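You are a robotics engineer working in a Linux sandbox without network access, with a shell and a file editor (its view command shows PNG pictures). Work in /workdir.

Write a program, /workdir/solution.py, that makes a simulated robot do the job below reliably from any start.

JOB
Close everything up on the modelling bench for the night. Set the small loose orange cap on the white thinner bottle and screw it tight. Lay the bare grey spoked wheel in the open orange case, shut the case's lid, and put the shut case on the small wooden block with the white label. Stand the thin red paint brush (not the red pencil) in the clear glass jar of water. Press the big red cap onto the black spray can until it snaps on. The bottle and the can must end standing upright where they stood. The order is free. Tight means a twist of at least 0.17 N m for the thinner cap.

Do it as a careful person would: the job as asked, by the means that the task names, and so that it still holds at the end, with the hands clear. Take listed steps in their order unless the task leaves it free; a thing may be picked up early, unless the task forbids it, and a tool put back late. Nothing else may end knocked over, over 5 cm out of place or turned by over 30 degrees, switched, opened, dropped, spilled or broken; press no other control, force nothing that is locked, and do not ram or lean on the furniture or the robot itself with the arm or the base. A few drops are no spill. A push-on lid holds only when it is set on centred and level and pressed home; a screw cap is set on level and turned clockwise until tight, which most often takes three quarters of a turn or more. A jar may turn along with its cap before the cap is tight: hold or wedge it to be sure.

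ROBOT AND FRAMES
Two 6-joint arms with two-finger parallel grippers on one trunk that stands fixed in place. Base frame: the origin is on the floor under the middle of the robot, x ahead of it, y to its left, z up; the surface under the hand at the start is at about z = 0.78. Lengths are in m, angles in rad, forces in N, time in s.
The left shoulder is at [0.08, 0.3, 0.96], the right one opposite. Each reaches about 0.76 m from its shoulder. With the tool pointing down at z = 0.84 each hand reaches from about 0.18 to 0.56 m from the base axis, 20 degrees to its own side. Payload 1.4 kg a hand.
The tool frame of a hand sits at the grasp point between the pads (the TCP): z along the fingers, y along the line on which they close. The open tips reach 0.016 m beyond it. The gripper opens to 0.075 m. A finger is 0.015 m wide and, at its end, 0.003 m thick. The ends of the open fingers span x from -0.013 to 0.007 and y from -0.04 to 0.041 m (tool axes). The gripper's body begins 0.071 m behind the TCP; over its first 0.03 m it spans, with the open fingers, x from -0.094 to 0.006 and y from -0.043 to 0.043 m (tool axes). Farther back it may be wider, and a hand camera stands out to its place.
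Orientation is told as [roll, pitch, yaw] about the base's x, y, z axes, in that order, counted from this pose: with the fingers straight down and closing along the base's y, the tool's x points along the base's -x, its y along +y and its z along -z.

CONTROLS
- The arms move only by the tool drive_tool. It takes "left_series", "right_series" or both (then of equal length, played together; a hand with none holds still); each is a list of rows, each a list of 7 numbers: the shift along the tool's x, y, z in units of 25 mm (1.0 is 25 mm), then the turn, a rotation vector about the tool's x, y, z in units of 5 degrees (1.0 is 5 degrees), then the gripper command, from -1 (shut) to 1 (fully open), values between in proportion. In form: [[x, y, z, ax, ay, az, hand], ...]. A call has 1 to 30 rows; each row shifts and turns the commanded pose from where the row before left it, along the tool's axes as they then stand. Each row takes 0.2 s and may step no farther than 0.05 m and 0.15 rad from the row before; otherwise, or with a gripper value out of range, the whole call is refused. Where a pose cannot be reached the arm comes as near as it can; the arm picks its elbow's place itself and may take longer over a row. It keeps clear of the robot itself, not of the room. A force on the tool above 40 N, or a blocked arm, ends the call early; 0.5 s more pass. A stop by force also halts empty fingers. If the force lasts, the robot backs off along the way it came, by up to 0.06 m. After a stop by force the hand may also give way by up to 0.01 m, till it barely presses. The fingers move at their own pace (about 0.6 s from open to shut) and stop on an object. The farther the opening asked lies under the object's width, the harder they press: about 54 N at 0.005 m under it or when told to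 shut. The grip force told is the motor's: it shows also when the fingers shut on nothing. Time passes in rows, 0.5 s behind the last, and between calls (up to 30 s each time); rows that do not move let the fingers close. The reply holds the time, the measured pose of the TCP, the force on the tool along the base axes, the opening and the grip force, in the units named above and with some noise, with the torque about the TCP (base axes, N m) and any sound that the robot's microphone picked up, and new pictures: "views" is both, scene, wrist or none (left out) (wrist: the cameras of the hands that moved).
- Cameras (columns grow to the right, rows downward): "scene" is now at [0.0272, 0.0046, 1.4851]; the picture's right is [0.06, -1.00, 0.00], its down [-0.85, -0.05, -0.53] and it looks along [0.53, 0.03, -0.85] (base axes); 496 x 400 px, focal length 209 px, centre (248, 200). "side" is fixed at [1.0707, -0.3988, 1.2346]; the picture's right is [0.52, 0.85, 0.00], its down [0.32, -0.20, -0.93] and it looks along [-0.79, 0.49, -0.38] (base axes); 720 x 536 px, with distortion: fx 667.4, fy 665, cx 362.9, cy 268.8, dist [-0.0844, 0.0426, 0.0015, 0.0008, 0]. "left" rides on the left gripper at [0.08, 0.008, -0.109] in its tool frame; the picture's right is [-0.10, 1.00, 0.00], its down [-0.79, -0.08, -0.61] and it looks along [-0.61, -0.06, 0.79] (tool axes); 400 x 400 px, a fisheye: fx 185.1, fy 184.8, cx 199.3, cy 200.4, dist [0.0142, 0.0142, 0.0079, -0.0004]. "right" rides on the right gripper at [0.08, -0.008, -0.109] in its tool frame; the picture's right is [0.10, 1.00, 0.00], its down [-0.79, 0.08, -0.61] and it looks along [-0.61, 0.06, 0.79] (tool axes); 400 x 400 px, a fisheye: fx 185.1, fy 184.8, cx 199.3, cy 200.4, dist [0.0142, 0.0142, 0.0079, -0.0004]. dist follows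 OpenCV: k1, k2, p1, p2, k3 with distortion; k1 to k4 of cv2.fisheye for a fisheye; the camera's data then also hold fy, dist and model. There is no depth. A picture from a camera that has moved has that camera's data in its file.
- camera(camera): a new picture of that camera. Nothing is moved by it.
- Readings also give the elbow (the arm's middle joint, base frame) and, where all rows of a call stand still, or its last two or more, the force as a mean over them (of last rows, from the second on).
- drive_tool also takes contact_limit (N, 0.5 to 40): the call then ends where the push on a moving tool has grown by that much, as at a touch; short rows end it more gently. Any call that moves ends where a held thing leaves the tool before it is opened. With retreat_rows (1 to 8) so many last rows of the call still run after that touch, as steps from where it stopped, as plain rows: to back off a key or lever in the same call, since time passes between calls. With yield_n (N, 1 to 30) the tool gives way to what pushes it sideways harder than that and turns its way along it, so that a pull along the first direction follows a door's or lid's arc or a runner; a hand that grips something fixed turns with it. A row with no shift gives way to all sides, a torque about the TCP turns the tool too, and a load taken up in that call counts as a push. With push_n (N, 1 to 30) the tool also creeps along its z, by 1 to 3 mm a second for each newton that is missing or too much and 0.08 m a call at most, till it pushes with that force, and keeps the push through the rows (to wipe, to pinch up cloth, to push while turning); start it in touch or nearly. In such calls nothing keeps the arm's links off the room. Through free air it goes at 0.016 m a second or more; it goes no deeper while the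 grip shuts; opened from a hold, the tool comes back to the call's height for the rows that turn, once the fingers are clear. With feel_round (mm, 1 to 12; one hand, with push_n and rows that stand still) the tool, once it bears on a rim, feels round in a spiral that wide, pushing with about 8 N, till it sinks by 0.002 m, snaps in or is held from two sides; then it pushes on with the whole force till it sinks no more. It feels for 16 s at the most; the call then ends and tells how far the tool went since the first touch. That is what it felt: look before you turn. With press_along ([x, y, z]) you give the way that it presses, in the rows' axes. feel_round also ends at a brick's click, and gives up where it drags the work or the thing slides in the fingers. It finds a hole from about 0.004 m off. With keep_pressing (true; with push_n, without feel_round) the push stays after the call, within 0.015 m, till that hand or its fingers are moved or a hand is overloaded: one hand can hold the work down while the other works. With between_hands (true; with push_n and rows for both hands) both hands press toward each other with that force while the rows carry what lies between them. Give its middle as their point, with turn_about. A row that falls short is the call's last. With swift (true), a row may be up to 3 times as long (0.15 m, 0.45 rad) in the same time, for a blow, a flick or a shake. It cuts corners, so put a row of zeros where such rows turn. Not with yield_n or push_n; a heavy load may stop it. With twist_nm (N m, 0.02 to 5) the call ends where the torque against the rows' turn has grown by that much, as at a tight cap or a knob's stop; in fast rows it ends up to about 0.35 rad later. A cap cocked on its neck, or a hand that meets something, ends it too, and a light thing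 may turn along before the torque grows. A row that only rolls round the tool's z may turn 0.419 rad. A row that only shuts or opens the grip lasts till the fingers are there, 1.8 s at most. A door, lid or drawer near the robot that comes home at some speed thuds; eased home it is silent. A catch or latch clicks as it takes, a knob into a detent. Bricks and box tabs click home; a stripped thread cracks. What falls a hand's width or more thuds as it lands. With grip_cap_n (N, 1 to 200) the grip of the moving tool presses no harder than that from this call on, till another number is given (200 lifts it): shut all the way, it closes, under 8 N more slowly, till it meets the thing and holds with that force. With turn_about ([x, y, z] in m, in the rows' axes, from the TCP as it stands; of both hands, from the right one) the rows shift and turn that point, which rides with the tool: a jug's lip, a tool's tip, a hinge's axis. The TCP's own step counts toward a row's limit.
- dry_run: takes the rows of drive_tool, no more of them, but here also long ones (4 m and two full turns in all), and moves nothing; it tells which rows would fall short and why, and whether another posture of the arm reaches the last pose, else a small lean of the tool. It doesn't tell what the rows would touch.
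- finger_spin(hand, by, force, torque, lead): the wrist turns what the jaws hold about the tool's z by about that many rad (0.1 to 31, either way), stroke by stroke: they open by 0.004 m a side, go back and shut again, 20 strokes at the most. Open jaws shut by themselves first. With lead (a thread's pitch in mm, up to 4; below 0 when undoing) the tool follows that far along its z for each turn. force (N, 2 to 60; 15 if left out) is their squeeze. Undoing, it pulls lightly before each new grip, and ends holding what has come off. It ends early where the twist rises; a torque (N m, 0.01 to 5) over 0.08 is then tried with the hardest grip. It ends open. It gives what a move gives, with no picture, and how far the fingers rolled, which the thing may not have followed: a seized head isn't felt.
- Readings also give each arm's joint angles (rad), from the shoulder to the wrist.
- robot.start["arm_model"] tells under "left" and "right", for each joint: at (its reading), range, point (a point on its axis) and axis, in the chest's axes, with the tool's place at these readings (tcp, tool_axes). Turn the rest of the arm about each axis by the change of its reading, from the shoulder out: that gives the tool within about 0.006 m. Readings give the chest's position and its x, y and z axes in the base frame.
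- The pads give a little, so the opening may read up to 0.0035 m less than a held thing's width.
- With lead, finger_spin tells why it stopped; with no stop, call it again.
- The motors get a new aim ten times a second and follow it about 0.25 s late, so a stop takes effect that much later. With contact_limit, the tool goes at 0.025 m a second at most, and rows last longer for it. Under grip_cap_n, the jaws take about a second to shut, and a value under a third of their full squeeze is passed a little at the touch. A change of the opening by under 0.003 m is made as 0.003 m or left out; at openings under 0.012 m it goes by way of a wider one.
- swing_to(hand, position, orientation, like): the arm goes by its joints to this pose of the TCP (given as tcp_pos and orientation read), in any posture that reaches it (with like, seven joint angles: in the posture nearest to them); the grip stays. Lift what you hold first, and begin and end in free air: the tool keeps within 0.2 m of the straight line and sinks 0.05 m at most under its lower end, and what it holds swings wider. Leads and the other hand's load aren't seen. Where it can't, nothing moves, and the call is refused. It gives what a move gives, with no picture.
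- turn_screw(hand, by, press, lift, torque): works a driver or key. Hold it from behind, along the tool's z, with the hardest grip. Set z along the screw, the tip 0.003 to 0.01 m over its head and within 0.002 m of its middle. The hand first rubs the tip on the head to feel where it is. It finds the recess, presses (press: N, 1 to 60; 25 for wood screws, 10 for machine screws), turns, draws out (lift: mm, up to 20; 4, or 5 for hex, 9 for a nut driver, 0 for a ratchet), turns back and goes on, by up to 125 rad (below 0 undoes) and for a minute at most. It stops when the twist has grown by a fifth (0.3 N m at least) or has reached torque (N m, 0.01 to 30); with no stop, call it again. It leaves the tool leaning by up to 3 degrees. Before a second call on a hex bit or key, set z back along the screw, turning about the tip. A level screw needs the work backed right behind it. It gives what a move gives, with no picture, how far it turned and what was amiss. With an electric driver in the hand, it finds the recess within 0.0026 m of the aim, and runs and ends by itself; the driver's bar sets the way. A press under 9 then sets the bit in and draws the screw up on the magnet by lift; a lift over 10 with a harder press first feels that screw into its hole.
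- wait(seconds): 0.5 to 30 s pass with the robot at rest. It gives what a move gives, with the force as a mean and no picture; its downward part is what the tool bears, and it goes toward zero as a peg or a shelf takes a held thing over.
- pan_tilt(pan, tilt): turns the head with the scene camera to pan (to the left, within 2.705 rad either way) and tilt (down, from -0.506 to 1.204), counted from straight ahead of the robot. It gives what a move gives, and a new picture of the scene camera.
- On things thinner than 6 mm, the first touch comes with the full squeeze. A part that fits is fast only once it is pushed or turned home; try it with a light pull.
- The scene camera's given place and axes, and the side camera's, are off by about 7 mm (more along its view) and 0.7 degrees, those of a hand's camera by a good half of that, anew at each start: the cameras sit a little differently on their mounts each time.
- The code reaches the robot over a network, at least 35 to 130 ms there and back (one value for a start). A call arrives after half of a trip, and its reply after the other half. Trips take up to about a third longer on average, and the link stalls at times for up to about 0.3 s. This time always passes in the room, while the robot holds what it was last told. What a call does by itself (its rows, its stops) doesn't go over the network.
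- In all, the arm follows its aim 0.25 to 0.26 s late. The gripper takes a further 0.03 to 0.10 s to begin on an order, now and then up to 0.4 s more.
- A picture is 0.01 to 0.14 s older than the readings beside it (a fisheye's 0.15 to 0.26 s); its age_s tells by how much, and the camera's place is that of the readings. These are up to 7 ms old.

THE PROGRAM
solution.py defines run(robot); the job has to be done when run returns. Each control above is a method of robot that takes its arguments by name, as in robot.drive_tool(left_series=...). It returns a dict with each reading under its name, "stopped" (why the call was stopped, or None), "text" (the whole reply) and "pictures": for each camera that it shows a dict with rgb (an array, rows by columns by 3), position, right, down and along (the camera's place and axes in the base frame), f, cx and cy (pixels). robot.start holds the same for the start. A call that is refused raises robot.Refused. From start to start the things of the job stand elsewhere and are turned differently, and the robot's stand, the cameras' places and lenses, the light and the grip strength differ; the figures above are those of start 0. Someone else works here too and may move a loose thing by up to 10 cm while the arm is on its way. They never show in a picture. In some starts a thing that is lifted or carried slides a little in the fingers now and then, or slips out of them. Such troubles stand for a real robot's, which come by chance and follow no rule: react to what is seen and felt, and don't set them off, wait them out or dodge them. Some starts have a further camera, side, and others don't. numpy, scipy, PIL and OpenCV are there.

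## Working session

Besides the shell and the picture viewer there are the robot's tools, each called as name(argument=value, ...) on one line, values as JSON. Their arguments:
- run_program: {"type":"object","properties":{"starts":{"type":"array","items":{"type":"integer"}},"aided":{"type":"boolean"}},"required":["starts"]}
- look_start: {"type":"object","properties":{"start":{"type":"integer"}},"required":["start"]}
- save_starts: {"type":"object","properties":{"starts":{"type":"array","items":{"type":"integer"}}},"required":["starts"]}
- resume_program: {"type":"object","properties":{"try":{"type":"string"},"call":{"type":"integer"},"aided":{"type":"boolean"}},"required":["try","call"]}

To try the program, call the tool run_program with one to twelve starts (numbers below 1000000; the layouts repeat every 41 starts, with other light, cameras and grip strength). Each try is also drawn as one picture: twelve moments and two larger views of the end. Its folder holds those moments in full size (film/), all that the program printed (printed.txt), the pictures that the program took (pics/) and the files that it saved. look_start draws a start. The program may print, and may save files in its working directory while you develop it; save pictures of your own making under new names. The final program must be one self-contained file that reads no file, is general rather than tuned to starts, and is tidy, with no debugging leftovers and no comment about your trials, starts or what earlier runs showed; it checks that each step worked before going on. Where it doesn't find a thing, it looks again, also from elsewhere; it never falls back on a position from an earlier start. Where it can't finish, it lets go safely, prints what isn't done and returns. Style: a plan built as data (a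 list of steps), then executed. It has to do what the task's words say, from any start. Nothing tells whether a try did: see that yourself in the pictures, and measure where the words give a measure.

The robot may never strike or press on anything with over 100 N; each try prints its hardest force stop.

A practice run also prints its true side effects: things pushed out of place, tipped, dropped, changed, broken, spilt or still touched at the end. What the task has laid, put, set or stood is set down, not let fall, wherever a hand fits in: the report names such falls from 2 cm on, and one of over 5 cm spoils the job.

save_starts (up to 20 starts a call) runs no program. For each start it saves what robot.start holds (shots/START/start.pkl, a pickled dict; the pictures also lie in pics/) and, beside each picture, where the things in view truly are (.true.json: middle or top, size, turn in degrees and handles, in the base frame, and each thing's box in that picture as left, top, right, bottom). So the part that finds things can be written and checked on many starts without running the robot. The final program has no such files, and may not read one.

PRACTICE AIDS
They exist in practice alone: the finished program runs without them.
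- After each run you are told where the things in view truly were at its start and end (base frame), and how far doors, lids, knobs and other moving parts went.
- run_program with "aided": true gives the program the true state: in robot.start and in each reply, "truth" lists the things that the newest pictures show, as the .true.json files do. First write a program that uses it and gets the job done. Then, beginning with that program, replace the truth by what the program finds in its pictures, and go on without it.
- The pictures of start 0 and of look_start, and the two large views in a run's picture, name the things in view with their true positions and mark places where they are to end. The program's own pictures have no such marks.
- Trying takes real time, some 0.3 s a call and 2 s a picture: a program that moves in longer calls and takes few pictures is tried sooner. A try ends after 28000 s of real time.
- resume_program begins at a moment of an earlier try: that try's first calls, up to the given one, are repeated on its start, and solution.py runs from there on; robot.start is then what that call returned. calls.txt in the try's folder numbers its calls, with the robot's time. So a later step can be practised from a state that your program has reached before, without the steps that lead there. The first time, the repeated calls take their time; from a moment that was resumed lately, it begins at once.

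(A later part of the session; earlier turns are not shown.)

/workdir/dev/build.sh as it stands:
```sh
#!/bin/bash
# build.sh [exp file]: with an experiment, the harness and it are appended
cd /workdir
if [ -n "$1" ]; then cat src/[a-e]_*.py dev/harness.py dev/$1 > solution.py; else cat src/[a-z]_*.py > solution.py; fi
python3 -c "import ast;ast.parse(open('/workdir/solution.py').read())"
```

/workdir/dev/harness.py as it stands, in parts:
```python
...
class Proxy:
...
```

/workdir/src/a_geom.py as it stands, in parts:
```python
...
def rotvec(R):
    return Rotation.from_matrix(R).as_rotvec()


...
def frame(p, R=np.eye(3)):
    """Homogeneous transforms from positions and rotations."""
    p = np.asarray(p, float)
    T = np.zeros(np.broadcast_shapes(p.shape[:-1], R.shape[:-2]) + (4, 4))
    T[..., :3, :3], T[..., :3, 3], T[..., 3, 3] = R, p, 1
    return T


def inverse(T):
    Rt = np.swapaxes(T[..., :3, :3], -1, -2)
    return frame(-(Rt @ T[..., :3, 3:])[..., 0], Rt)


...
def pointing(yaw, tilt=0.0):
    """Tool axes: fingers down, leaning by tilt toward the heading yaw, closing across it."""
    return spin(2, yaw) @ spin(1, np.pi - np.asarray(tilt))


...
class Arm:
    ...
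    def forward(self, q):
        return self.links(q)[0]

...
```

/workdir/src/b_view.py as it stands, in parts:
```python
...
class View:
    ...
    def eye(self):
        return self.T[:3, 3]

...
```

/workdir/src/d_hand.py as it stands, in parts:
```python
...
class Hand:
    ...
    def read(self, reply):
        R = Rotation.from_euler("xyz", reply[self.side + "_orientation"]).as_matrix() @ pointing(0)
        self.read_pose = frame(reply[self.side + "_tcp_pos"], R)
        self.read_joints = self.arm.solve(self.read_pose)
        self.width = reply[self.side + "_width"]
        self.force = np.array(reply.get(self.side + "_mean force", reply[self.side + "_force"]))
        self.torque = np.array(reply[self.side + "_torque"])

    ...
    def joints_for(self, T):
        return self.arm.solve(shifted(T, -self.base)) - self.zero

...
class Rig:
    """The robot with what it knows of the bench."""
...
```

run_program(starts=[0,5,36], aided=true)

```text
start 0: the program ran to its end; ended at 91 s after 56 calls; force stops 0; side effects: thinner/cap is still touched; picture: runs/005_start0/film.png
truly, at the start (base frame, m): thinner bottle middle [0.43, -0.235, 0.838], turned -108.0 degrees; grey spoked wheel middle [0.316, -0.145, 0.787], turned 50.0 degrees; parts case top [0.351, -0.018, 0.782], turned 118.0 degrees; parts case lid middle [0.314, -0.037, 0.839], turned to 100.0 degrees (shut 0.0, open 115.0); orange parts case middle [0.351, -0.018, 0.792], turned 118.0 degrees; wooden display base middle [0.512, -0.01, 0.789], turned 168.0 degrees; red paint brush middle [0.327, 0.291, 0.783], turned 131.0 degrees; rinsing jar middle [0.679, 0.144, 0.822], turned -11.0 degrees; spray can middle [0.538, 0.139, 0.869], turned 18.0 degrees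; thinner cap middle [0.51, -0.22, 0.787], turned -90.0 degrees; lid middle [0.55, 0.26, 0.806], turned -90.0 degrees; timer dial middle [0.625, -0.335, 0.828], turned to 0.0 degrees (shut 0.0, open 355.0); kitchen timer middle [0.625, -0.335, 0.797], turned -90.0 degrees; steel parts dish middle [0.645, -0.455, 0.801], turned -90.0 degrees; black computer mouse middle [0.68, -0.219, 0.801], turned -87.0 degrees; left mouse button middle [0.703, -0.2, 0.81], turned to -0.0 degrees (shut 0.0, open 2.0)
truly, at the end (base frame, m): thinner bottle middle [0.43, -0.235, 0.838], turned -108.0 degrees; grey spoked wheel middle [0.316, -0.145, 0.787], turned 50.0 degrees; parts case top [0.351, -0.018, 0.782], turned 118.0 degrees; parts case lid middle [0.314, -0.037, 0.839], turned to 100.0 degrees (shut 0.0, open 115.0); orange parts case middle [0.351, -0.018, 0.792], turned 118.0 degrees; wooden display base middle [0.512, -0.01, 0.789], turned 168.0 degrees; red paint brush middle [0.327, 0.291, 0.783], turned 131.0 degrees; rinsing jar middle [0.679, 0.144, 0.822], turned -11.0 degrees; spray can middle [0.538, 0.139, 0.869], turned 18.0 degrees; thinner cap middle [0.431, -0.237, 0.903], turned -39.0 degrees; timer dial middle [0.625, -0.335, 0.828], turned to 0.0 degrees (shut 0.0, open 355.0); kitchen timer middle [0.625, -0.335, 0.797], turned -90.0 degrees; black computer mouse middle [0.68, -0.219, 0.801], turned -87.0 degrees; left mouse button middle [0.703, -0.2, 0.81], turned to -0.0 degrees (shut 0.0, open 2.0); right mouse button middle [0.706, -0.235, 0.81], turned to -0.0 degrees (shut 0.0, open 2.0); scroll wheel middle [0.712, -0.217, 0.802], turned to 0.0 degrees (shut 0.0, open 360.0)
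truly, parts that move: parts case lid turns from 0 (shut) to 115 (open) degrees: 100 at the start, 100 to 100 on the way, 100 at the end; timer dial turns from 0 (shut) to 355 (open) degrees: 0 at the start, 0 to 0 on the way, 0 at the end; left mouse button turns from 0 (shut) to 2 (open) degrees: -0 at the start, -0 to -0 on the way, -0 at the end; right mouse button turns from 0 (shut) to 2 (open) degrees: -0 at the start, -0 to -0 on the way, -0 at the end; tweezer leg turns from 0 (shut) to 6 (open) degrees: -0 at the start, -0 to -0 on the way, -0 at the end; scroll wheel turns from 0 (shut) to 360 (open) degrees: 0 at the start, 0 to 0 on the way, 0 at the end

start 5: the program ran to its end; ended at 93 s after 59 calls; force stops 0; side effects: thinner/cap is still touched; picture: runs/005_start5/film.png
truly, at the start (base frame, m): thinner bottle middle [0.334, -0.187, 0.838], turned 109.0 degrees; grey spoked wheel middle [0.382, -0.336, 0.787], turned -120.0 degrees; parts case top [0.287, -0.102, 0.782], turned 12.0 degrees; parts case lid middle [0.278, -0.062, 0.839], turned to 100.0 degrees (shut 0.0, open 115.0); orange parts case middle [0.287, -0.102, 0.792], turned 12.0 degrees; wooden display base middle [0.503, -0.124, 0.789], turned -174.0 degrees; red paint brush middle [0.251, 0.187, 0.783], turned 82.0 degrees; rinsing jar middle [0.643, 0.07, 0.822], turned -179.0 degrees; spray can middle [0.429, 0.099, 0.869], turned -52.0 degrees; thinner cap middle [0.46, -0.27, 0.787], turned -90.0 degrees; lid middle [0.5, 0.21, 0.806], turned -90.0 degrees; timer dial middle [0.575, -0.385, 0.828], turned to 0.0 degrees (shut 0.0, open 355.0); kitchen timer middle [0.575, -0.385, 0.797], turned -90.0 degrees; black computer mouse middle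 [0.63, -0.269, 0.801], turned -87.0 degrees; right mouse button middle [0.656, -0.285, 0.81], turned to -0.0 degrees (shut 0.0, open 2.0); left mouse button middle [0.653, -0.25, 0.81], turned to -0.0 degrees (shut 0.0, open 2.0)
truly, at the end (base frame, m): thinner bottle middle [0.337, -0.188, 0.838], turned 109.0 degrees; grey spoked wheel middle [0.382, -0.336, 0.787], turned -120.0 degrees; parts case top [0.287, -0.102, 0.782], turned 12.0 degrees; parts case lid middle [0.278, -0.062, 0.839], turned to 100.0 degrees (shut 0.0, open 115.0); orange parts case middle [0.287, -0.102, 0.792], turned 12.0 degrees; wooden display base middle [0.503, -0.124, 0.789], turned -174.0 degrees; red paint brush middle [0.251, 0.187, 0.783], turned 82.0 degrees; rinsing jar middle [0.643, 0.07, 0.822], turned -179.0 degrees; spray can middle [0.429, 0.099, 0.869], turned -52.0 degrees; thinner cap middle [0.336, -0.189, 0.895], turned -41.0 degrees; timer dial middle [0.575, -0.385, 0.828], turned to 0.0 degrees (shut 0.0, open 355.0); black computer mouse middle [0.63, -0.269, 0.801], turned -87.0 degrees; kitchen timer middle [0.575, -0.385, 0.797], turned -90.0 degrees; left mouse button middle [0.653, -0.25, 0.81], turned to -0.0 degrees (shut 0.0, open 2.0); right mouse button middle [0.656, -0.285, 0.81], turned to -0.0 degrees (shut 0.0, open 2.0); scroll wheel middle [0.662, -0.267, 0.802], turned to 0.0 degrees (shut 0.0, open 360.0)
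truly, parts that move: parts case lid turns from 0 (shut) to 115 (open) degrees: 100 at the start, 100 to 100 on the way, 100 at the end; timer dial turns from 0 (shut) to 355 (open) degrees: 0 at the start, 0 to 0 on the way, 0 at the end; right mouse button turns from 0 (shut) to 2 (open) degrees: -0 at the start, -0 to -0 on the way, -0 at the end; left mouse button turns from 0 (shut) to 2 (open) degrees: -0 at the start, -0 to -0 on the way, -0 at the end; tweezer leg turns from 0 (shut) to 6 (open) degrees: -0 at the start, -0 to -0 on the way, -0 at the end; scroll wheel turns from 0 (shut) to 360 (open) degrees: 0 at the start, 0 to 0 on the way, 0 at the end

start 36: the program ran to its end; ended at 83 s after 47 calls; force stops 0; side effects: thinner/cap is still touched; picture: runs/005_start36/film.png
truly, at the start (base frame, m): thinner bottle middle [0.539, -0.21, 0.838], turned -143.0 degrees; grey spoked wheel middle [0.429, -0.3, 0.787], turned 134.0 degrees; parts case top [0.323, -0.072, 0.782], turned 27.0 degrees; parts case lid middle [0.304, -0.035, 0.839], turned to 100.0 degrees (shut 0.0, open 115.0); orange parts case middle [0.323, -0.072, 0.792], turned 27.0 degrees; wooden display base middle [0.556, -0.088, 0.789], turned -95.0 degrees; red paint brush middle [0.317, 0.123, 0.783], turned -119.0 degrees; rinsing jar middle [0.66, 0.15, 0.822], turned -90.0 degrees; spray can middle [0.46, 0.23, 0.869], turned -178.0 degrees; thinner cap middle [0.51, -0.27, 0.787], turned -90.0 degrees; timer dial middle [0.625, -0.385, 0.828], turned to 0.0 degrees (shut 0.0, open 355.0); kitchen timer middle [0.625, -0.385, 0.797], turned -90.0 degrees; lid middle [0.55, 0.21, 0.806], turned -90.0 degrees; black computer mouse middle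 [0.68, -0.269, 0.801], turned -87.0 degrees; right mouse button middle [0.706, -0.285, 0.81], turned to -0.0 degrees (shut 0.0, open 2.0); left mouse button middle [0.703, -0.25, 0.81], turned to -0.0 degrees (shut 0.0, open 2.0)
truly, at the end (base frame, m): thinner bottle middle [0.539, -0.21, 0.838], turned -143.0 degrees; grey spoked wheel middle [0.429, -0.3, 0.787], turned 134.0 degrees; parts case top [0.323, -0.072, 0.782], turned 27.0 degrees; parts case lid middle [0.304, -0.035, 0.839], turned to 100.0 degrees (shut 0.0, open 115.0); orange parts case middle [0.323, -0.072, 0.792], turned 27.0 degrees; wooden display base middle [0.556, -0.088, 0.789], turned -95.0 degrees; red paint brush middle [0.317, 0.123, 0.783], turned -119.0 degrees; rinsing jar middle [0.66, 0.15, 0.822], turned -90.0 degrees; spray can middle [0.46, 0.23, 0.869], turned -178.0 degrees; thinner cap middle [0.535, -0.21, 0.903], turned -2.0 degrees; black computer mouse middle [0.68, -0.269, 0.801], turned -87.0 degrees; left mouse button middle [0.703, -0.25, 0.81], turned to -0.0 degrees (shut 0.0, open 2.0); timer dial middle [0.625, -0.385, 0.828], turned to 0.0 degrees (shut 0.0, open 355.0); right mouse button middle [0.706, -0.285, 0.81], turned to -0.0 degrees (shut 0.0, open 2.0); scroll wheel middle [0.712, -0.267, 0.802], turned to 0.0 degrees (shut 0.0, open 360.0); kitchen timer middle [0.625, -0.385, 0.797], turned -90.0 degrees
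truly, parts that move: parts case lid turns from 0 (shut) to 115 (open) degrees: 100 at the start, 100 to 100 on the way, 100 at the end; timer dial turns from 0 (shut) to 355 (open) degrees: 0 at the start, 0 to 0 on the way, 0 at the end; right mouse button turns from 0 (shut) to 2 (open) degrees: -0 at the start, -0 to -0 on the way, -0 at the end; left mouse button turns from 0 (shut) to 2 (open) degrees: -0 at the start, -0 to -0 on the way, -0 at the end; tweezer leg turns from 0 (shut) to 6 (open) degrees: -0 at the start, -0 to -0 on the way, -0 at the end; scroll wheel turns from 0 (shut) to 360 (open) degrees: 0 at the start, 0 to 0 on the way, 0 at the end
```

```bash
cd /workdir && tail -n +14 runs/005_start0/log.txt | cut -c1-220 | head -120; ls runs/005_start0 runs/005_start0/pics | head -60
```

```text
plan orange cap cost 0.55 right tilt 0 q pick [ 13.  58.  60.  63.  -0. -45.] q place [  3.  23.  93.  65.  -0. 103.]
  #14 t51.0  r n24 p[ 507.  -222.5  888.4] F[-8. -2. -2.] M[ 0.01 -0.02 -0.05] w50.0 g0   {"right joints allow a turn about the tool's z of": [2.967, -1.222]} 
  #15 t52.0  r n2 p[ 507.  -222.4  888.5] F[-5. -1. -1.] M[-0.02  0.01 -0.01] w50.0 g0 {'views': 'wrist'}  {"right joints allow a turn about the tool's z of": [2.967, -1.222]} ['right']
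== hover orange cap
    TRUTH orange cap {'centre': [0.51, -0.22, 0.787], 'yaw': -90.0, 'tilt': 0, 'foot_top_z': [0.78, 0.794]}
  #16 t53.7  r n5 p[ 508.3 -225.2  830.2] F[-11.  -2.   0.] M[ 0.02 -0.09  0.07] w50.0 g0   {"right joints allow a turn about the tool's z of": [2.967, -1.222]} 
  #17 t55.5  r n6 p[ 509.  -225.4  802.3] F[-1.  0.  2.] M[-0.01  0.05 -0.02] w50.0 g0 {'contact_limit': 15}  {"right joints allow a turn about the tool's z of": [2.967, -1.222]} 
  #18 t56.4  r n2 p[ 507.3 -224.1  796.5] F[-4. -1.  0.] M[-0.01  0.05  0.05] w50.0 g0   {"right joints allow a turn about the tool's z of": [2.967, -1.222]} 
  #19 t57.4  r n2 p[ 507.8 -225.6  796.6] F[6. 1. 0.] M[-0.07 -0.02 -0.02] w50.0 g0   {"right joints allow a turn about the tool's z of": [2.967, -1.222]} 
  #20 t58.3  r n2 p[ 508.9 -224.3  800.5] F[ 2.  0. -1.] M[-0.04 -0.06 -0.07] w50.0 g0   {"right joints allow a turn about the tool's z of": [2.967, -1.222]} 
  #21 t59.3  r n2 p[ 508.4 -224.7  801.7] F[ 0.  0. -2.] M[ 0.   -0.06 -0.01] w50.0 g0   {"right joints allow a turn about the tool's z of": [2.967, -1.222]} 
  #22 t60.3  r n2 p[ 510.1 -224.4  804.4] F[-4. -1. -1.] M[-0.02 -0.04  0.02] w50.0 g0   {"right joints allow a turn about the tool's z of": [2.967, -1.222]} 
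  #23 t61.2  r n2 p[ 510.1 -224.4  804.4] F[-4. -1. -0.] M[-0.05 -0.02  0.06] w50.0 g0 {'views': 'wrist'}  {"right joints allow a turn about the tool's z of": [2.967, -1.222]} ['right']
  #24 t0.0 camera  {'camera': 'side'}  {'taken': ''} ['side']
== around orange cap
    TRUTH orange cap {'centre': [0.51, -0.22, 0.787], 'yaw': -90.0, 'tilt': 0, 'foot_top_z': [0.78, 0.794]}
  #25 t62.7  r n3 p[ 510.3 -224.5  805.7] F[-4. -1. -0.] M[-0.03  0.    0.03] w24.8 g54 {'grip_cap_n': 200}  {"right joints allow a turn about the tool's z of": [2.967, -1.222]} 
  #26 t63.6  r n2 p[ 510.3 -224.5  805.7] F[-5. -1.  0.] M[ 0.   -0.04  0.  ] w24.8 g54 {'views': 'wrist'}  {"right joints allow a turn about the tool's z of": [2.967, -1.222]} ['right']
  #27 t0.0 camera  {'camera': 'side'}  {'taken': ''} ['side']
== gripped orange cap
    TRUTH orange cap {'centre': [0.512, -0.221, 0.788], 'yaw': -91.0, 'tilt': 0, 'foot_top_z': [0.781, 0.796]}
hold [-1.97 -0.71 23.73] planned [-3. -0. 19.]
  #28 t65.9  r n8 p[ 508.  -224.2  882. ] F[-2. -2. -1.] M[ 0.02 -0.06 -0.02] w24.8 g54   {"right joints allow a turn about the tool's z of": [2.967, -1.222]} 
  #29 t68.5  r n10 p[ 428.4 -240.3  950. ] F[ 2. -0. -1.] M[-0.03 -0.02 -0.05] w24.8 g54   {"right joints allow a turn about the tool's z of": [3.84, -0.349]} 
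  #30 t69.4  r n2 p[ 429.7 -239.9  947.5] F[2. 0. 2.] M[ 0.    0.04 -0.04] w24.8 g54   {"right joints allow a turn about the tool's z of": [3.84, -0.349]} 
  #31 t70.4  r n2 p[ 429.9 -241.4  943. ] F[ 0. -1.  2.] M[ 0.03  0.04 -0.05] w24.8 g54   {"right joints allow a turn about the tool's z of": [3.84, -0.349]} 
  #32 t71.3  r n2 p[ 428.4 -241.6  944.1] F[-3. -1. -2.] M[0.03 0.   0.06] w24.8 g54   {"right joints allow a turn about the tool's z of": [3.84, -0.349]} 
  #33 t72.3  r n2 p[ 431.4 -239.5  947. ] F[ 1. -1. -3.] M[ 0.01 -0.02  0.02] w24.8 g54   {"right joints allow a turn about the tool's z of": [3.84, -0.349]} 
  #34 t73.3  r n2 p[ 430.1 -240.5  947.8] F[2. 0. 1.] M[ 0.03 -0.04 -0.04] w24.8 g54   {"right joints allow a turn about the tool's z of": [3.84, -0.349]} 
  #35 t74.2  r n2 p[ 430.  -240.5  947.8] F[3. 0. 0.] M[ 0.05 -0.03 -0.04] w24.8 g54 {'views': 'wrist'}  {"right joints allow a turn about the tool's z of": [3.84, -0.349]} ['right']
  #36 t0.0 camera  {'camera': 'side'}  {'taken': ''} ['side']
== over bottle
    TRUTH orange cap {'centre': [0.43, -0.237, 0.932], 'yaw': -39.0, 'tilt': 1, 'foot_top_z': [0.924, 0.939]}
    TRUTH bottle {'centre': [0.43, -0.235, 0.838], 'yaw': -108.0, 'tilt': 0, 'foot_top_z': [0.78, 0.896]}
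  #37 t75.9  r n5 p[ 428.6 -241.5  922.4] F[-0.  1.  1.] M[-0.03  0.01 -0.03] w24.8 g54   {"right joints allow a turn about the tool's z of": [3.84, -0.349]} 
  #38 t76.8  r n2 p[ 428.9 -240.   922.5] F[-3. -1. -1.] M[-0.06  0.03  0.  ] w24.8 g54   {"right joints allow a turn about the tool's z of": [3.84, -0.349]} 
  #39 t77.8  r n2 p[ 431.1 -240.4  925. ] F[-3. -1. -2.] M[-0.01 -0.03  0.01] w24.8 g54   {"right joints allow a turn about the tool's z of": [3.84, -0.349]} 
  #40 t78.8  r n2 p[ 431.1 -239.9  925.1] F[2. 0. 1.] M[0.04 0.05 0.03] w24.8 g54   {"right joints allow a turn about the tool's z of": [3.84, -0.349]} 
  #41 t79.8  r n2 p[ 425.7 -242.3  919.4] F[-0.  1. -2.] M[ 0.02 -0.01 -0.04] w24.8 g54   {"right joints allow a turn about the tool's z of": [3.84, -0.349]} 
  #42 t80.7  r n2 p[ 429.5 -240.7  923.1] F[ 0. -1. -2.] M[0.02 0.   0.01] w24.8 g53   {"right joints allow a turn about the tool's z of": [3.84, -0.349]} 
  #43 t81.7  r n2 p[ 429.6 -240.6  923.2] F[ 0. -1. -2.] M[ 0.04  0.02 -0.01] w24.8 g54 {'views': 'wrist'}  {"right joints allow a turn about the tool's z of": [3.84, -0.349]} ['right']
  #44 t0.0 camera  {'camera': 'side'}  {'taken': ''} ['side']
== near bottle
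    TRUTH orange cap {'centre': [0.43, -0.238, 0.907], 'yaw': -39.0, 'tilt': 1, 'foot_top_z': [0.9, 0.914]}
    TRUTH bottle {'centre': [0.43, -0.235, 0.838], 'yaw': -108.0, 'tilt': 0, 'foot_top_z': [0.78, 0.896]}
  #45 t83.2  r n4 p[ 430.3 -241.   922.3] F[-2.  0.  1.] M[0.   0.02 0.03] w24.8 g54 {'contact_limit': 12}  {"right joints allow a turn about the tool's z of": [3.84, -0.349]} 
  #46 t0.0 camera  {'camera': 'side'}  {'taken': ''} ['side']
== down
    TRUTH orange cap {'centre': [0.43, -0.236, 0.906], 'yaw': -39.0, 'tilt': 1, 'foot_top_z': [0.899, 0.914]}
    TRUTH bottle {'centre': [0.43, -0.235, 0.838], 'yaw': -108.0, 'tilt': 0, 'foot_top_z': [0.78, 0.896]}
  #47 t84.8  r n5 p[ 430.3 -239.5  918.8] F[ 0. -1.  2.] M[ 0.07  0.08 -0.05] w24.8 g54 {'contact_limit': 12}  {"right joints allow a turn about the tool's z of": [3.84, -0.349]} 
  #48 t0.0 camera  {'camera': 'side'}  {'taken': ''} ['side']
== down
    TRUTH orange cap {'centre': [0.431, -0.237, 0.903], 'yaw': -39.0, 'tilt': 1, 'foot_top_z': [0.896, 0.91]}
    TRUTH bottle {'centre': [0.43, -0.235, 0.838], 'yaw': -108.0, 'tilt': 0, 'foot_top_z': [0.78, 0.896]}
  #49 t86.4  r n5 p[ 430.6 -240.8  918.7] F[-0. -0.  5.] M[0.08 0.04 0.  ] w24.8 g54 {'contact_limit': 12}  {"right joints allow a turn about the tool's z of": [3.84, -0.349]} 
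  #50 t0.0 camera  {'camera': 'side'}  {'taken': ''} ['side']
== down
    TRUTH orange cap {'centre': [0.431, -0.237, 0.903], 'yaw': -39.0, 'tilt': 1, 'foot_top_z': [0.896, 0.91]}
    TRUTH bottle {'centre': [0.43, -0.235, 0.838], 'yaw': -108.0, 'tilt': 0, 'foot_top_z': [0.78, 0.896]}
  #51 t88.3  r n6 p[ 430.7 -240.4  918.3] F[ 3.  1. 10.] M[0.12 0.17 0.05] w24.8 g54 {'contact_limit': 12}  {"right joints allow a turn about the tool's z of": [3.84, -0.349]} 
  #52 t0.0 camera  {'camera': 'side'}  {'taken': ''} ['side']
== down
    TRUTH orange cap {'centre': [0.431, -0.237, 0.903], 'yaw': -39.0, 'tilt': 1, 'foot_top_z': [0.896, 0.91]}
    TRUTH bottle {'centre': [0.43, -0.235, 0.838], 'yaw': -108.0, 'tilt': 0, 'foot_top_z': [0.78, 0.896]}
  #53 t90.3  r n7 p[ 431.  -241.1  917.8] F[ 2.  1. 13.] M[0.16 0.16 0.01] w24.8 g54 {'contact_limit': 12}  {"right joints allow a turn about the tool's z of": [3.84, -0.349]} 
  #54 t0.0 camera  {'camera': 'side'}  {'taken': ''} ['side']
== down
    TRUTH orange cap {'centre': [0.431, -0.237, 0.903], 'yaw': -39.0, 'tilt': 2, 'foot_top_z': [0.895, 0.911]}
    TRUTH bottle {'centre': [0.43, -0.235, 0.838], 'yaw': -108.0, 'tilt': 0, 'foot_top_z': [0.78, 0.896]}
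  #55 t91.3  r n2 p[ 431.1 -241.1  917.8] F[ 2.  1. 13.] M[0.14 0.21 0.  ] w24.8 g54 {'views': 'wrist'}  {"right joints allow a turn about the tool's z of": [3.84, -0.349]} ['right']
  #56 t0.0 camera  {'camera': 'side'}  {'taken': ''} ['side']
== on bottle
    TRUTH orange cap {'centre': [0.431, -0.237, 0.903], 'yaw': -39.0, 'tilt': 2, 'foot_top_z': [0.895, 0.911]}
    TRUTH bottle {'centre': [0.43, -0.235, 0.838], 'yaw': -108.0, 'tilt': 0, 'foot_top_z': [0.78, 0.896]}
t: 90.3
left_tcp_pos: [0.2529, 0.5815, 1.0224]
left_orientation: [0.005, -0.105, 0.998]
left_force: [-1.2, -1.5, -0.4]
left_mean force: [-0.54, -1.54, -0.86]
left_torque: [0.03, 0.01, 0.0]
left_width: 0.075
left_finger_force: 0.1
left_joint angles: [-0.97, 0.367, 0.0, 1.206, 1.464, 1.578, 0.028]
left_elbow: [0.125, 0.395, 1.2062]
right_tcp_pos: [0.431, -0.2411, 0.9178]
right_orientation: [-0.007, -0.003, 1.923]
right_force: [2.3, 1.0, 12.3]
right_mean force: [1.92, 1.33, 12.71]
right_torque: [0.16, 0.16, 0.01]
right_width: 0.0248
right_finger_force: 53.8
right_joint angles: [0.272, 0.389, 0.0, 1.606, 1.141, 1.567, -1.651]
right_elbow: [0.1759, -0.2679, 1.204]
right joints allow a turn about the tool's z of: [3.84, -0.349]
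chest position: [-0.0002, 0.0002, 0.9601]
chest axes: [[1.0, 0.0, 0.0002], [0.0, 1.0, -0.0001], [-0.0002, 0.0001, 1.0]]
head pan, tilt: [0.002, 1.0]
{'thinner bottle': {'name': 'thinner bottle', 'centre': [0.43, -0.235, 0.838], 'size': [0.044, 0.044, 0.116], 'yaw': -108.0, 'tilt': 0, 'foot_top_z': [0.78, 0.896]}, 'grey spoked wheel': {'name': 'grey spoked wheel', 'ce
runs/005_start0:
calls.pkl
calls.txt
film
film.png
log.txt
pics
printed.txt
solution.py

runs/005_start0/pics:
000_left.json
000_left.png
000_right.json
000_right.png
000_scene.json
000_scene.png
000_side.json
000_side.png
003_left.json
003_left.png
003_right.json
003_right.png
004_left.json
004_left.png
004_right.json
004_right.png
006_left.json
006_left.png
006_right.json
006_right.png
007_left.json
007_left.png
007_right.json
007_right.png
009_left.json
009_left.png
009_right.json
009_right.png
010_left.json
010_left.png
010_right.json
010_right.png
011_left.json
011_left.png
011_right.json
011_right.png
013_left.json
013_left.png
013_right.json
013_right.png
014_left.json
014_left.png
014_right.json
014_right.png
017_scene.json
017_scene.png
020_right.json
020_right.png
029_right.json
```

```bash
cd /workdir && sed -i 's/and a not in (.t., /and "allow a turn" not in a and a not in ("taken", '"'t'"', /' dev/harness.py && cat > dev/exp4.py <<'EOF'
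def run(robot):
    robot = Proxy(robot); rig = Rig(robot); h = rig.hands[1]
    aim = h.read_joints.copy(); D = []
    def go(qs, tag, **k):
        nonlocal aim
        T = h.arm.forward(np.vstack([aim, qs])); E = inverse(T[:-1]) @ T[1:]; aim = np.array(qs[-1])
        r = robot.drive_tool(right_series=np.c_[E[:, :3, 3] / .025, rotvec(E[:, :3, :3]) / np.radians(5), np.ones(len(E))].tolist(), **k)
        h.read(r); D.append((tag, aim.copy(), h.read_joints.copy(), h.force, h.torque, r['t']))
    q = h.joints_for(frame([.4, -.42, .92], pointing(0, .2)))
    go(np.linspace(aim, q, 12)[1:], 'go')
    for k in range(6): go([aim], 'hold')
    for j in (1, 2, 0):
        e = np.eye(6)[j] * np.radians(0.15)
        for s, n in ((1, 12), (-1, 14), (1, 10)):
            for k in range(n): go([aim + s * e], 'j%d' % j)
    e = np.radians([0, 0, 0, .1, .1, .1])
    for s, n in ((1, 10), (-1, 12)):
        for k in range(n): go([aim + s * e], 'w')
    for big in (0.8, 1.6, 3.2):
        for n in (1, 6):
            for s in (1, 1, -1, -1):
                go(np.linspace(aim, aim + s * np.radians(big) * np.array([1, 1, -1, 1, 1, 1]), n + 1)[1:], 'big%.1f_%d' % (big, n)); go([aim], 'hold')
    pickle.dump(D, open('D.pkl', 'wb'))
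EOF
dev/build.sh exp4.py
```

```text
(no output)
```

run_program(starts=[0], aided=true)

```text
start 0: the program ran to its end; ended at 156 s after 185 calls; force stops 0; side effects: none; picture: runs/006_start0/film.png
truly, at the start (base frame, m): thinner bottle middle [0.43, -0.235, 0.838], turned -108.0 degrees; grey spoked wheel middle [0.316, -0.145, 0.787], turned 50.0 degrees; parts case top [0.351, -0.018, 0.782], turned 118.0 degrees; parts case lid middle [0.314, -0.037, 0.839], turned to 100.0 degrees (shut 0.0, open 115.0); orange parts case middle [0.351, -0.018, 0.792], turned 118.0 degrees; wooden display base middle [0.512, -0.01, 0.789], turned 168.0 degrees; red paint brush middle [0.327, 0.291, 0.783], turned 131.0 degrees; rinsing jar middle [0.679, 0.144, 0.822], turned -11.0 degrees; spray can middle [0.538, 0.139, 0.869], turned 18.0 degrees; thinner cap middle [0.51, -0.22, 0.787], turned -90.0 degrees; lid middle [0.55, 0.26, 0.806], turned -90.0 degrees; timer dial middle [0.625, -0.335, 0.828], turned to 0.0 degrees (shut 0.0, open 355.0); kitchen timer middle [0.625, -0.335, 0.797], turned -90.0 degrees; steel parts dish middle [0.645, -0.455, 0.801], turned -90.0 degrees; black computer mouse middle [0.68, -0.219, 0.801], turned -87.0 degrees; left mouse button middle [0.703, -0.2, 0.81], turned to -0.0 degrees (shut 0.0, open 2.0)
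truly, at the end (base frame, m): thinner bottle middle [0.43, -0.235, 0.838], turned -108.0 degrees; grey spoked wheel middle [0.316, -0.145, 0.787], turned 50.0 degrees; parts case top [0.351, -0.018, 0.782], turned 118.0 degrees; parts case lid middle [0.314, -0.037, 0.839], turned to 100.0 degrees (shut 0.0, open 115.0); orange parts case middle [0.351, -0.018, 0.792], turned 118.0 degrees; wooden display base middle [0.512, -0.01, 0.789], turned 168.0 degrees; red paint brush middle [0.327, 0.291, 0.783], turned 131.0 degrees; rinsing jar middle [0.679, 0.144, 0.822], turned -11.0 degrees; spray can middle [0.538, 0.139, 0.869], turned 18.0 degrees; lid middle [0.55, 0.26, 0.806], turned -90.0 degrees; instruction sheet middle [0.41, -0.62, 0.78], its own corners [[0.317, -0.775, 0.78], [0.524, -0.76, 0.78], [0.503, -0.465, 0.78], [0.296, -0.48, 0.781]], 100% lying open; thinner cap middle [0.51, -0.22, 0.787], turned -90.0 degrees; timer dial middle [0.625, -0.335, 0.828], turned to 0.0 degrees (shut 0.0, open 355.0); kitchen timer middle [0.625, -0.335, 0.797], turned -90.0 degrees; steel parts dish middle [0.645, -0.455, 0.801], turned -90.0 degrees; pencil middle [0.65, -0.575, 0.784], turned -2.0 degrees
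truly, parts that move: parts case lid turns from 0 (shut) to 115 (open) degrees: 100 at the start, 100 to 100 on the way, 100 at the end; timer dial turns from 0 (shut) to 355 (open) degrees: 0 at the start, 0 to 0 on the way, 0 at the end; left mouse button turns from 0 (shut) to 2 (open) degrees: -0 at the start, -0 to -0 on the way, -0 at the end
```

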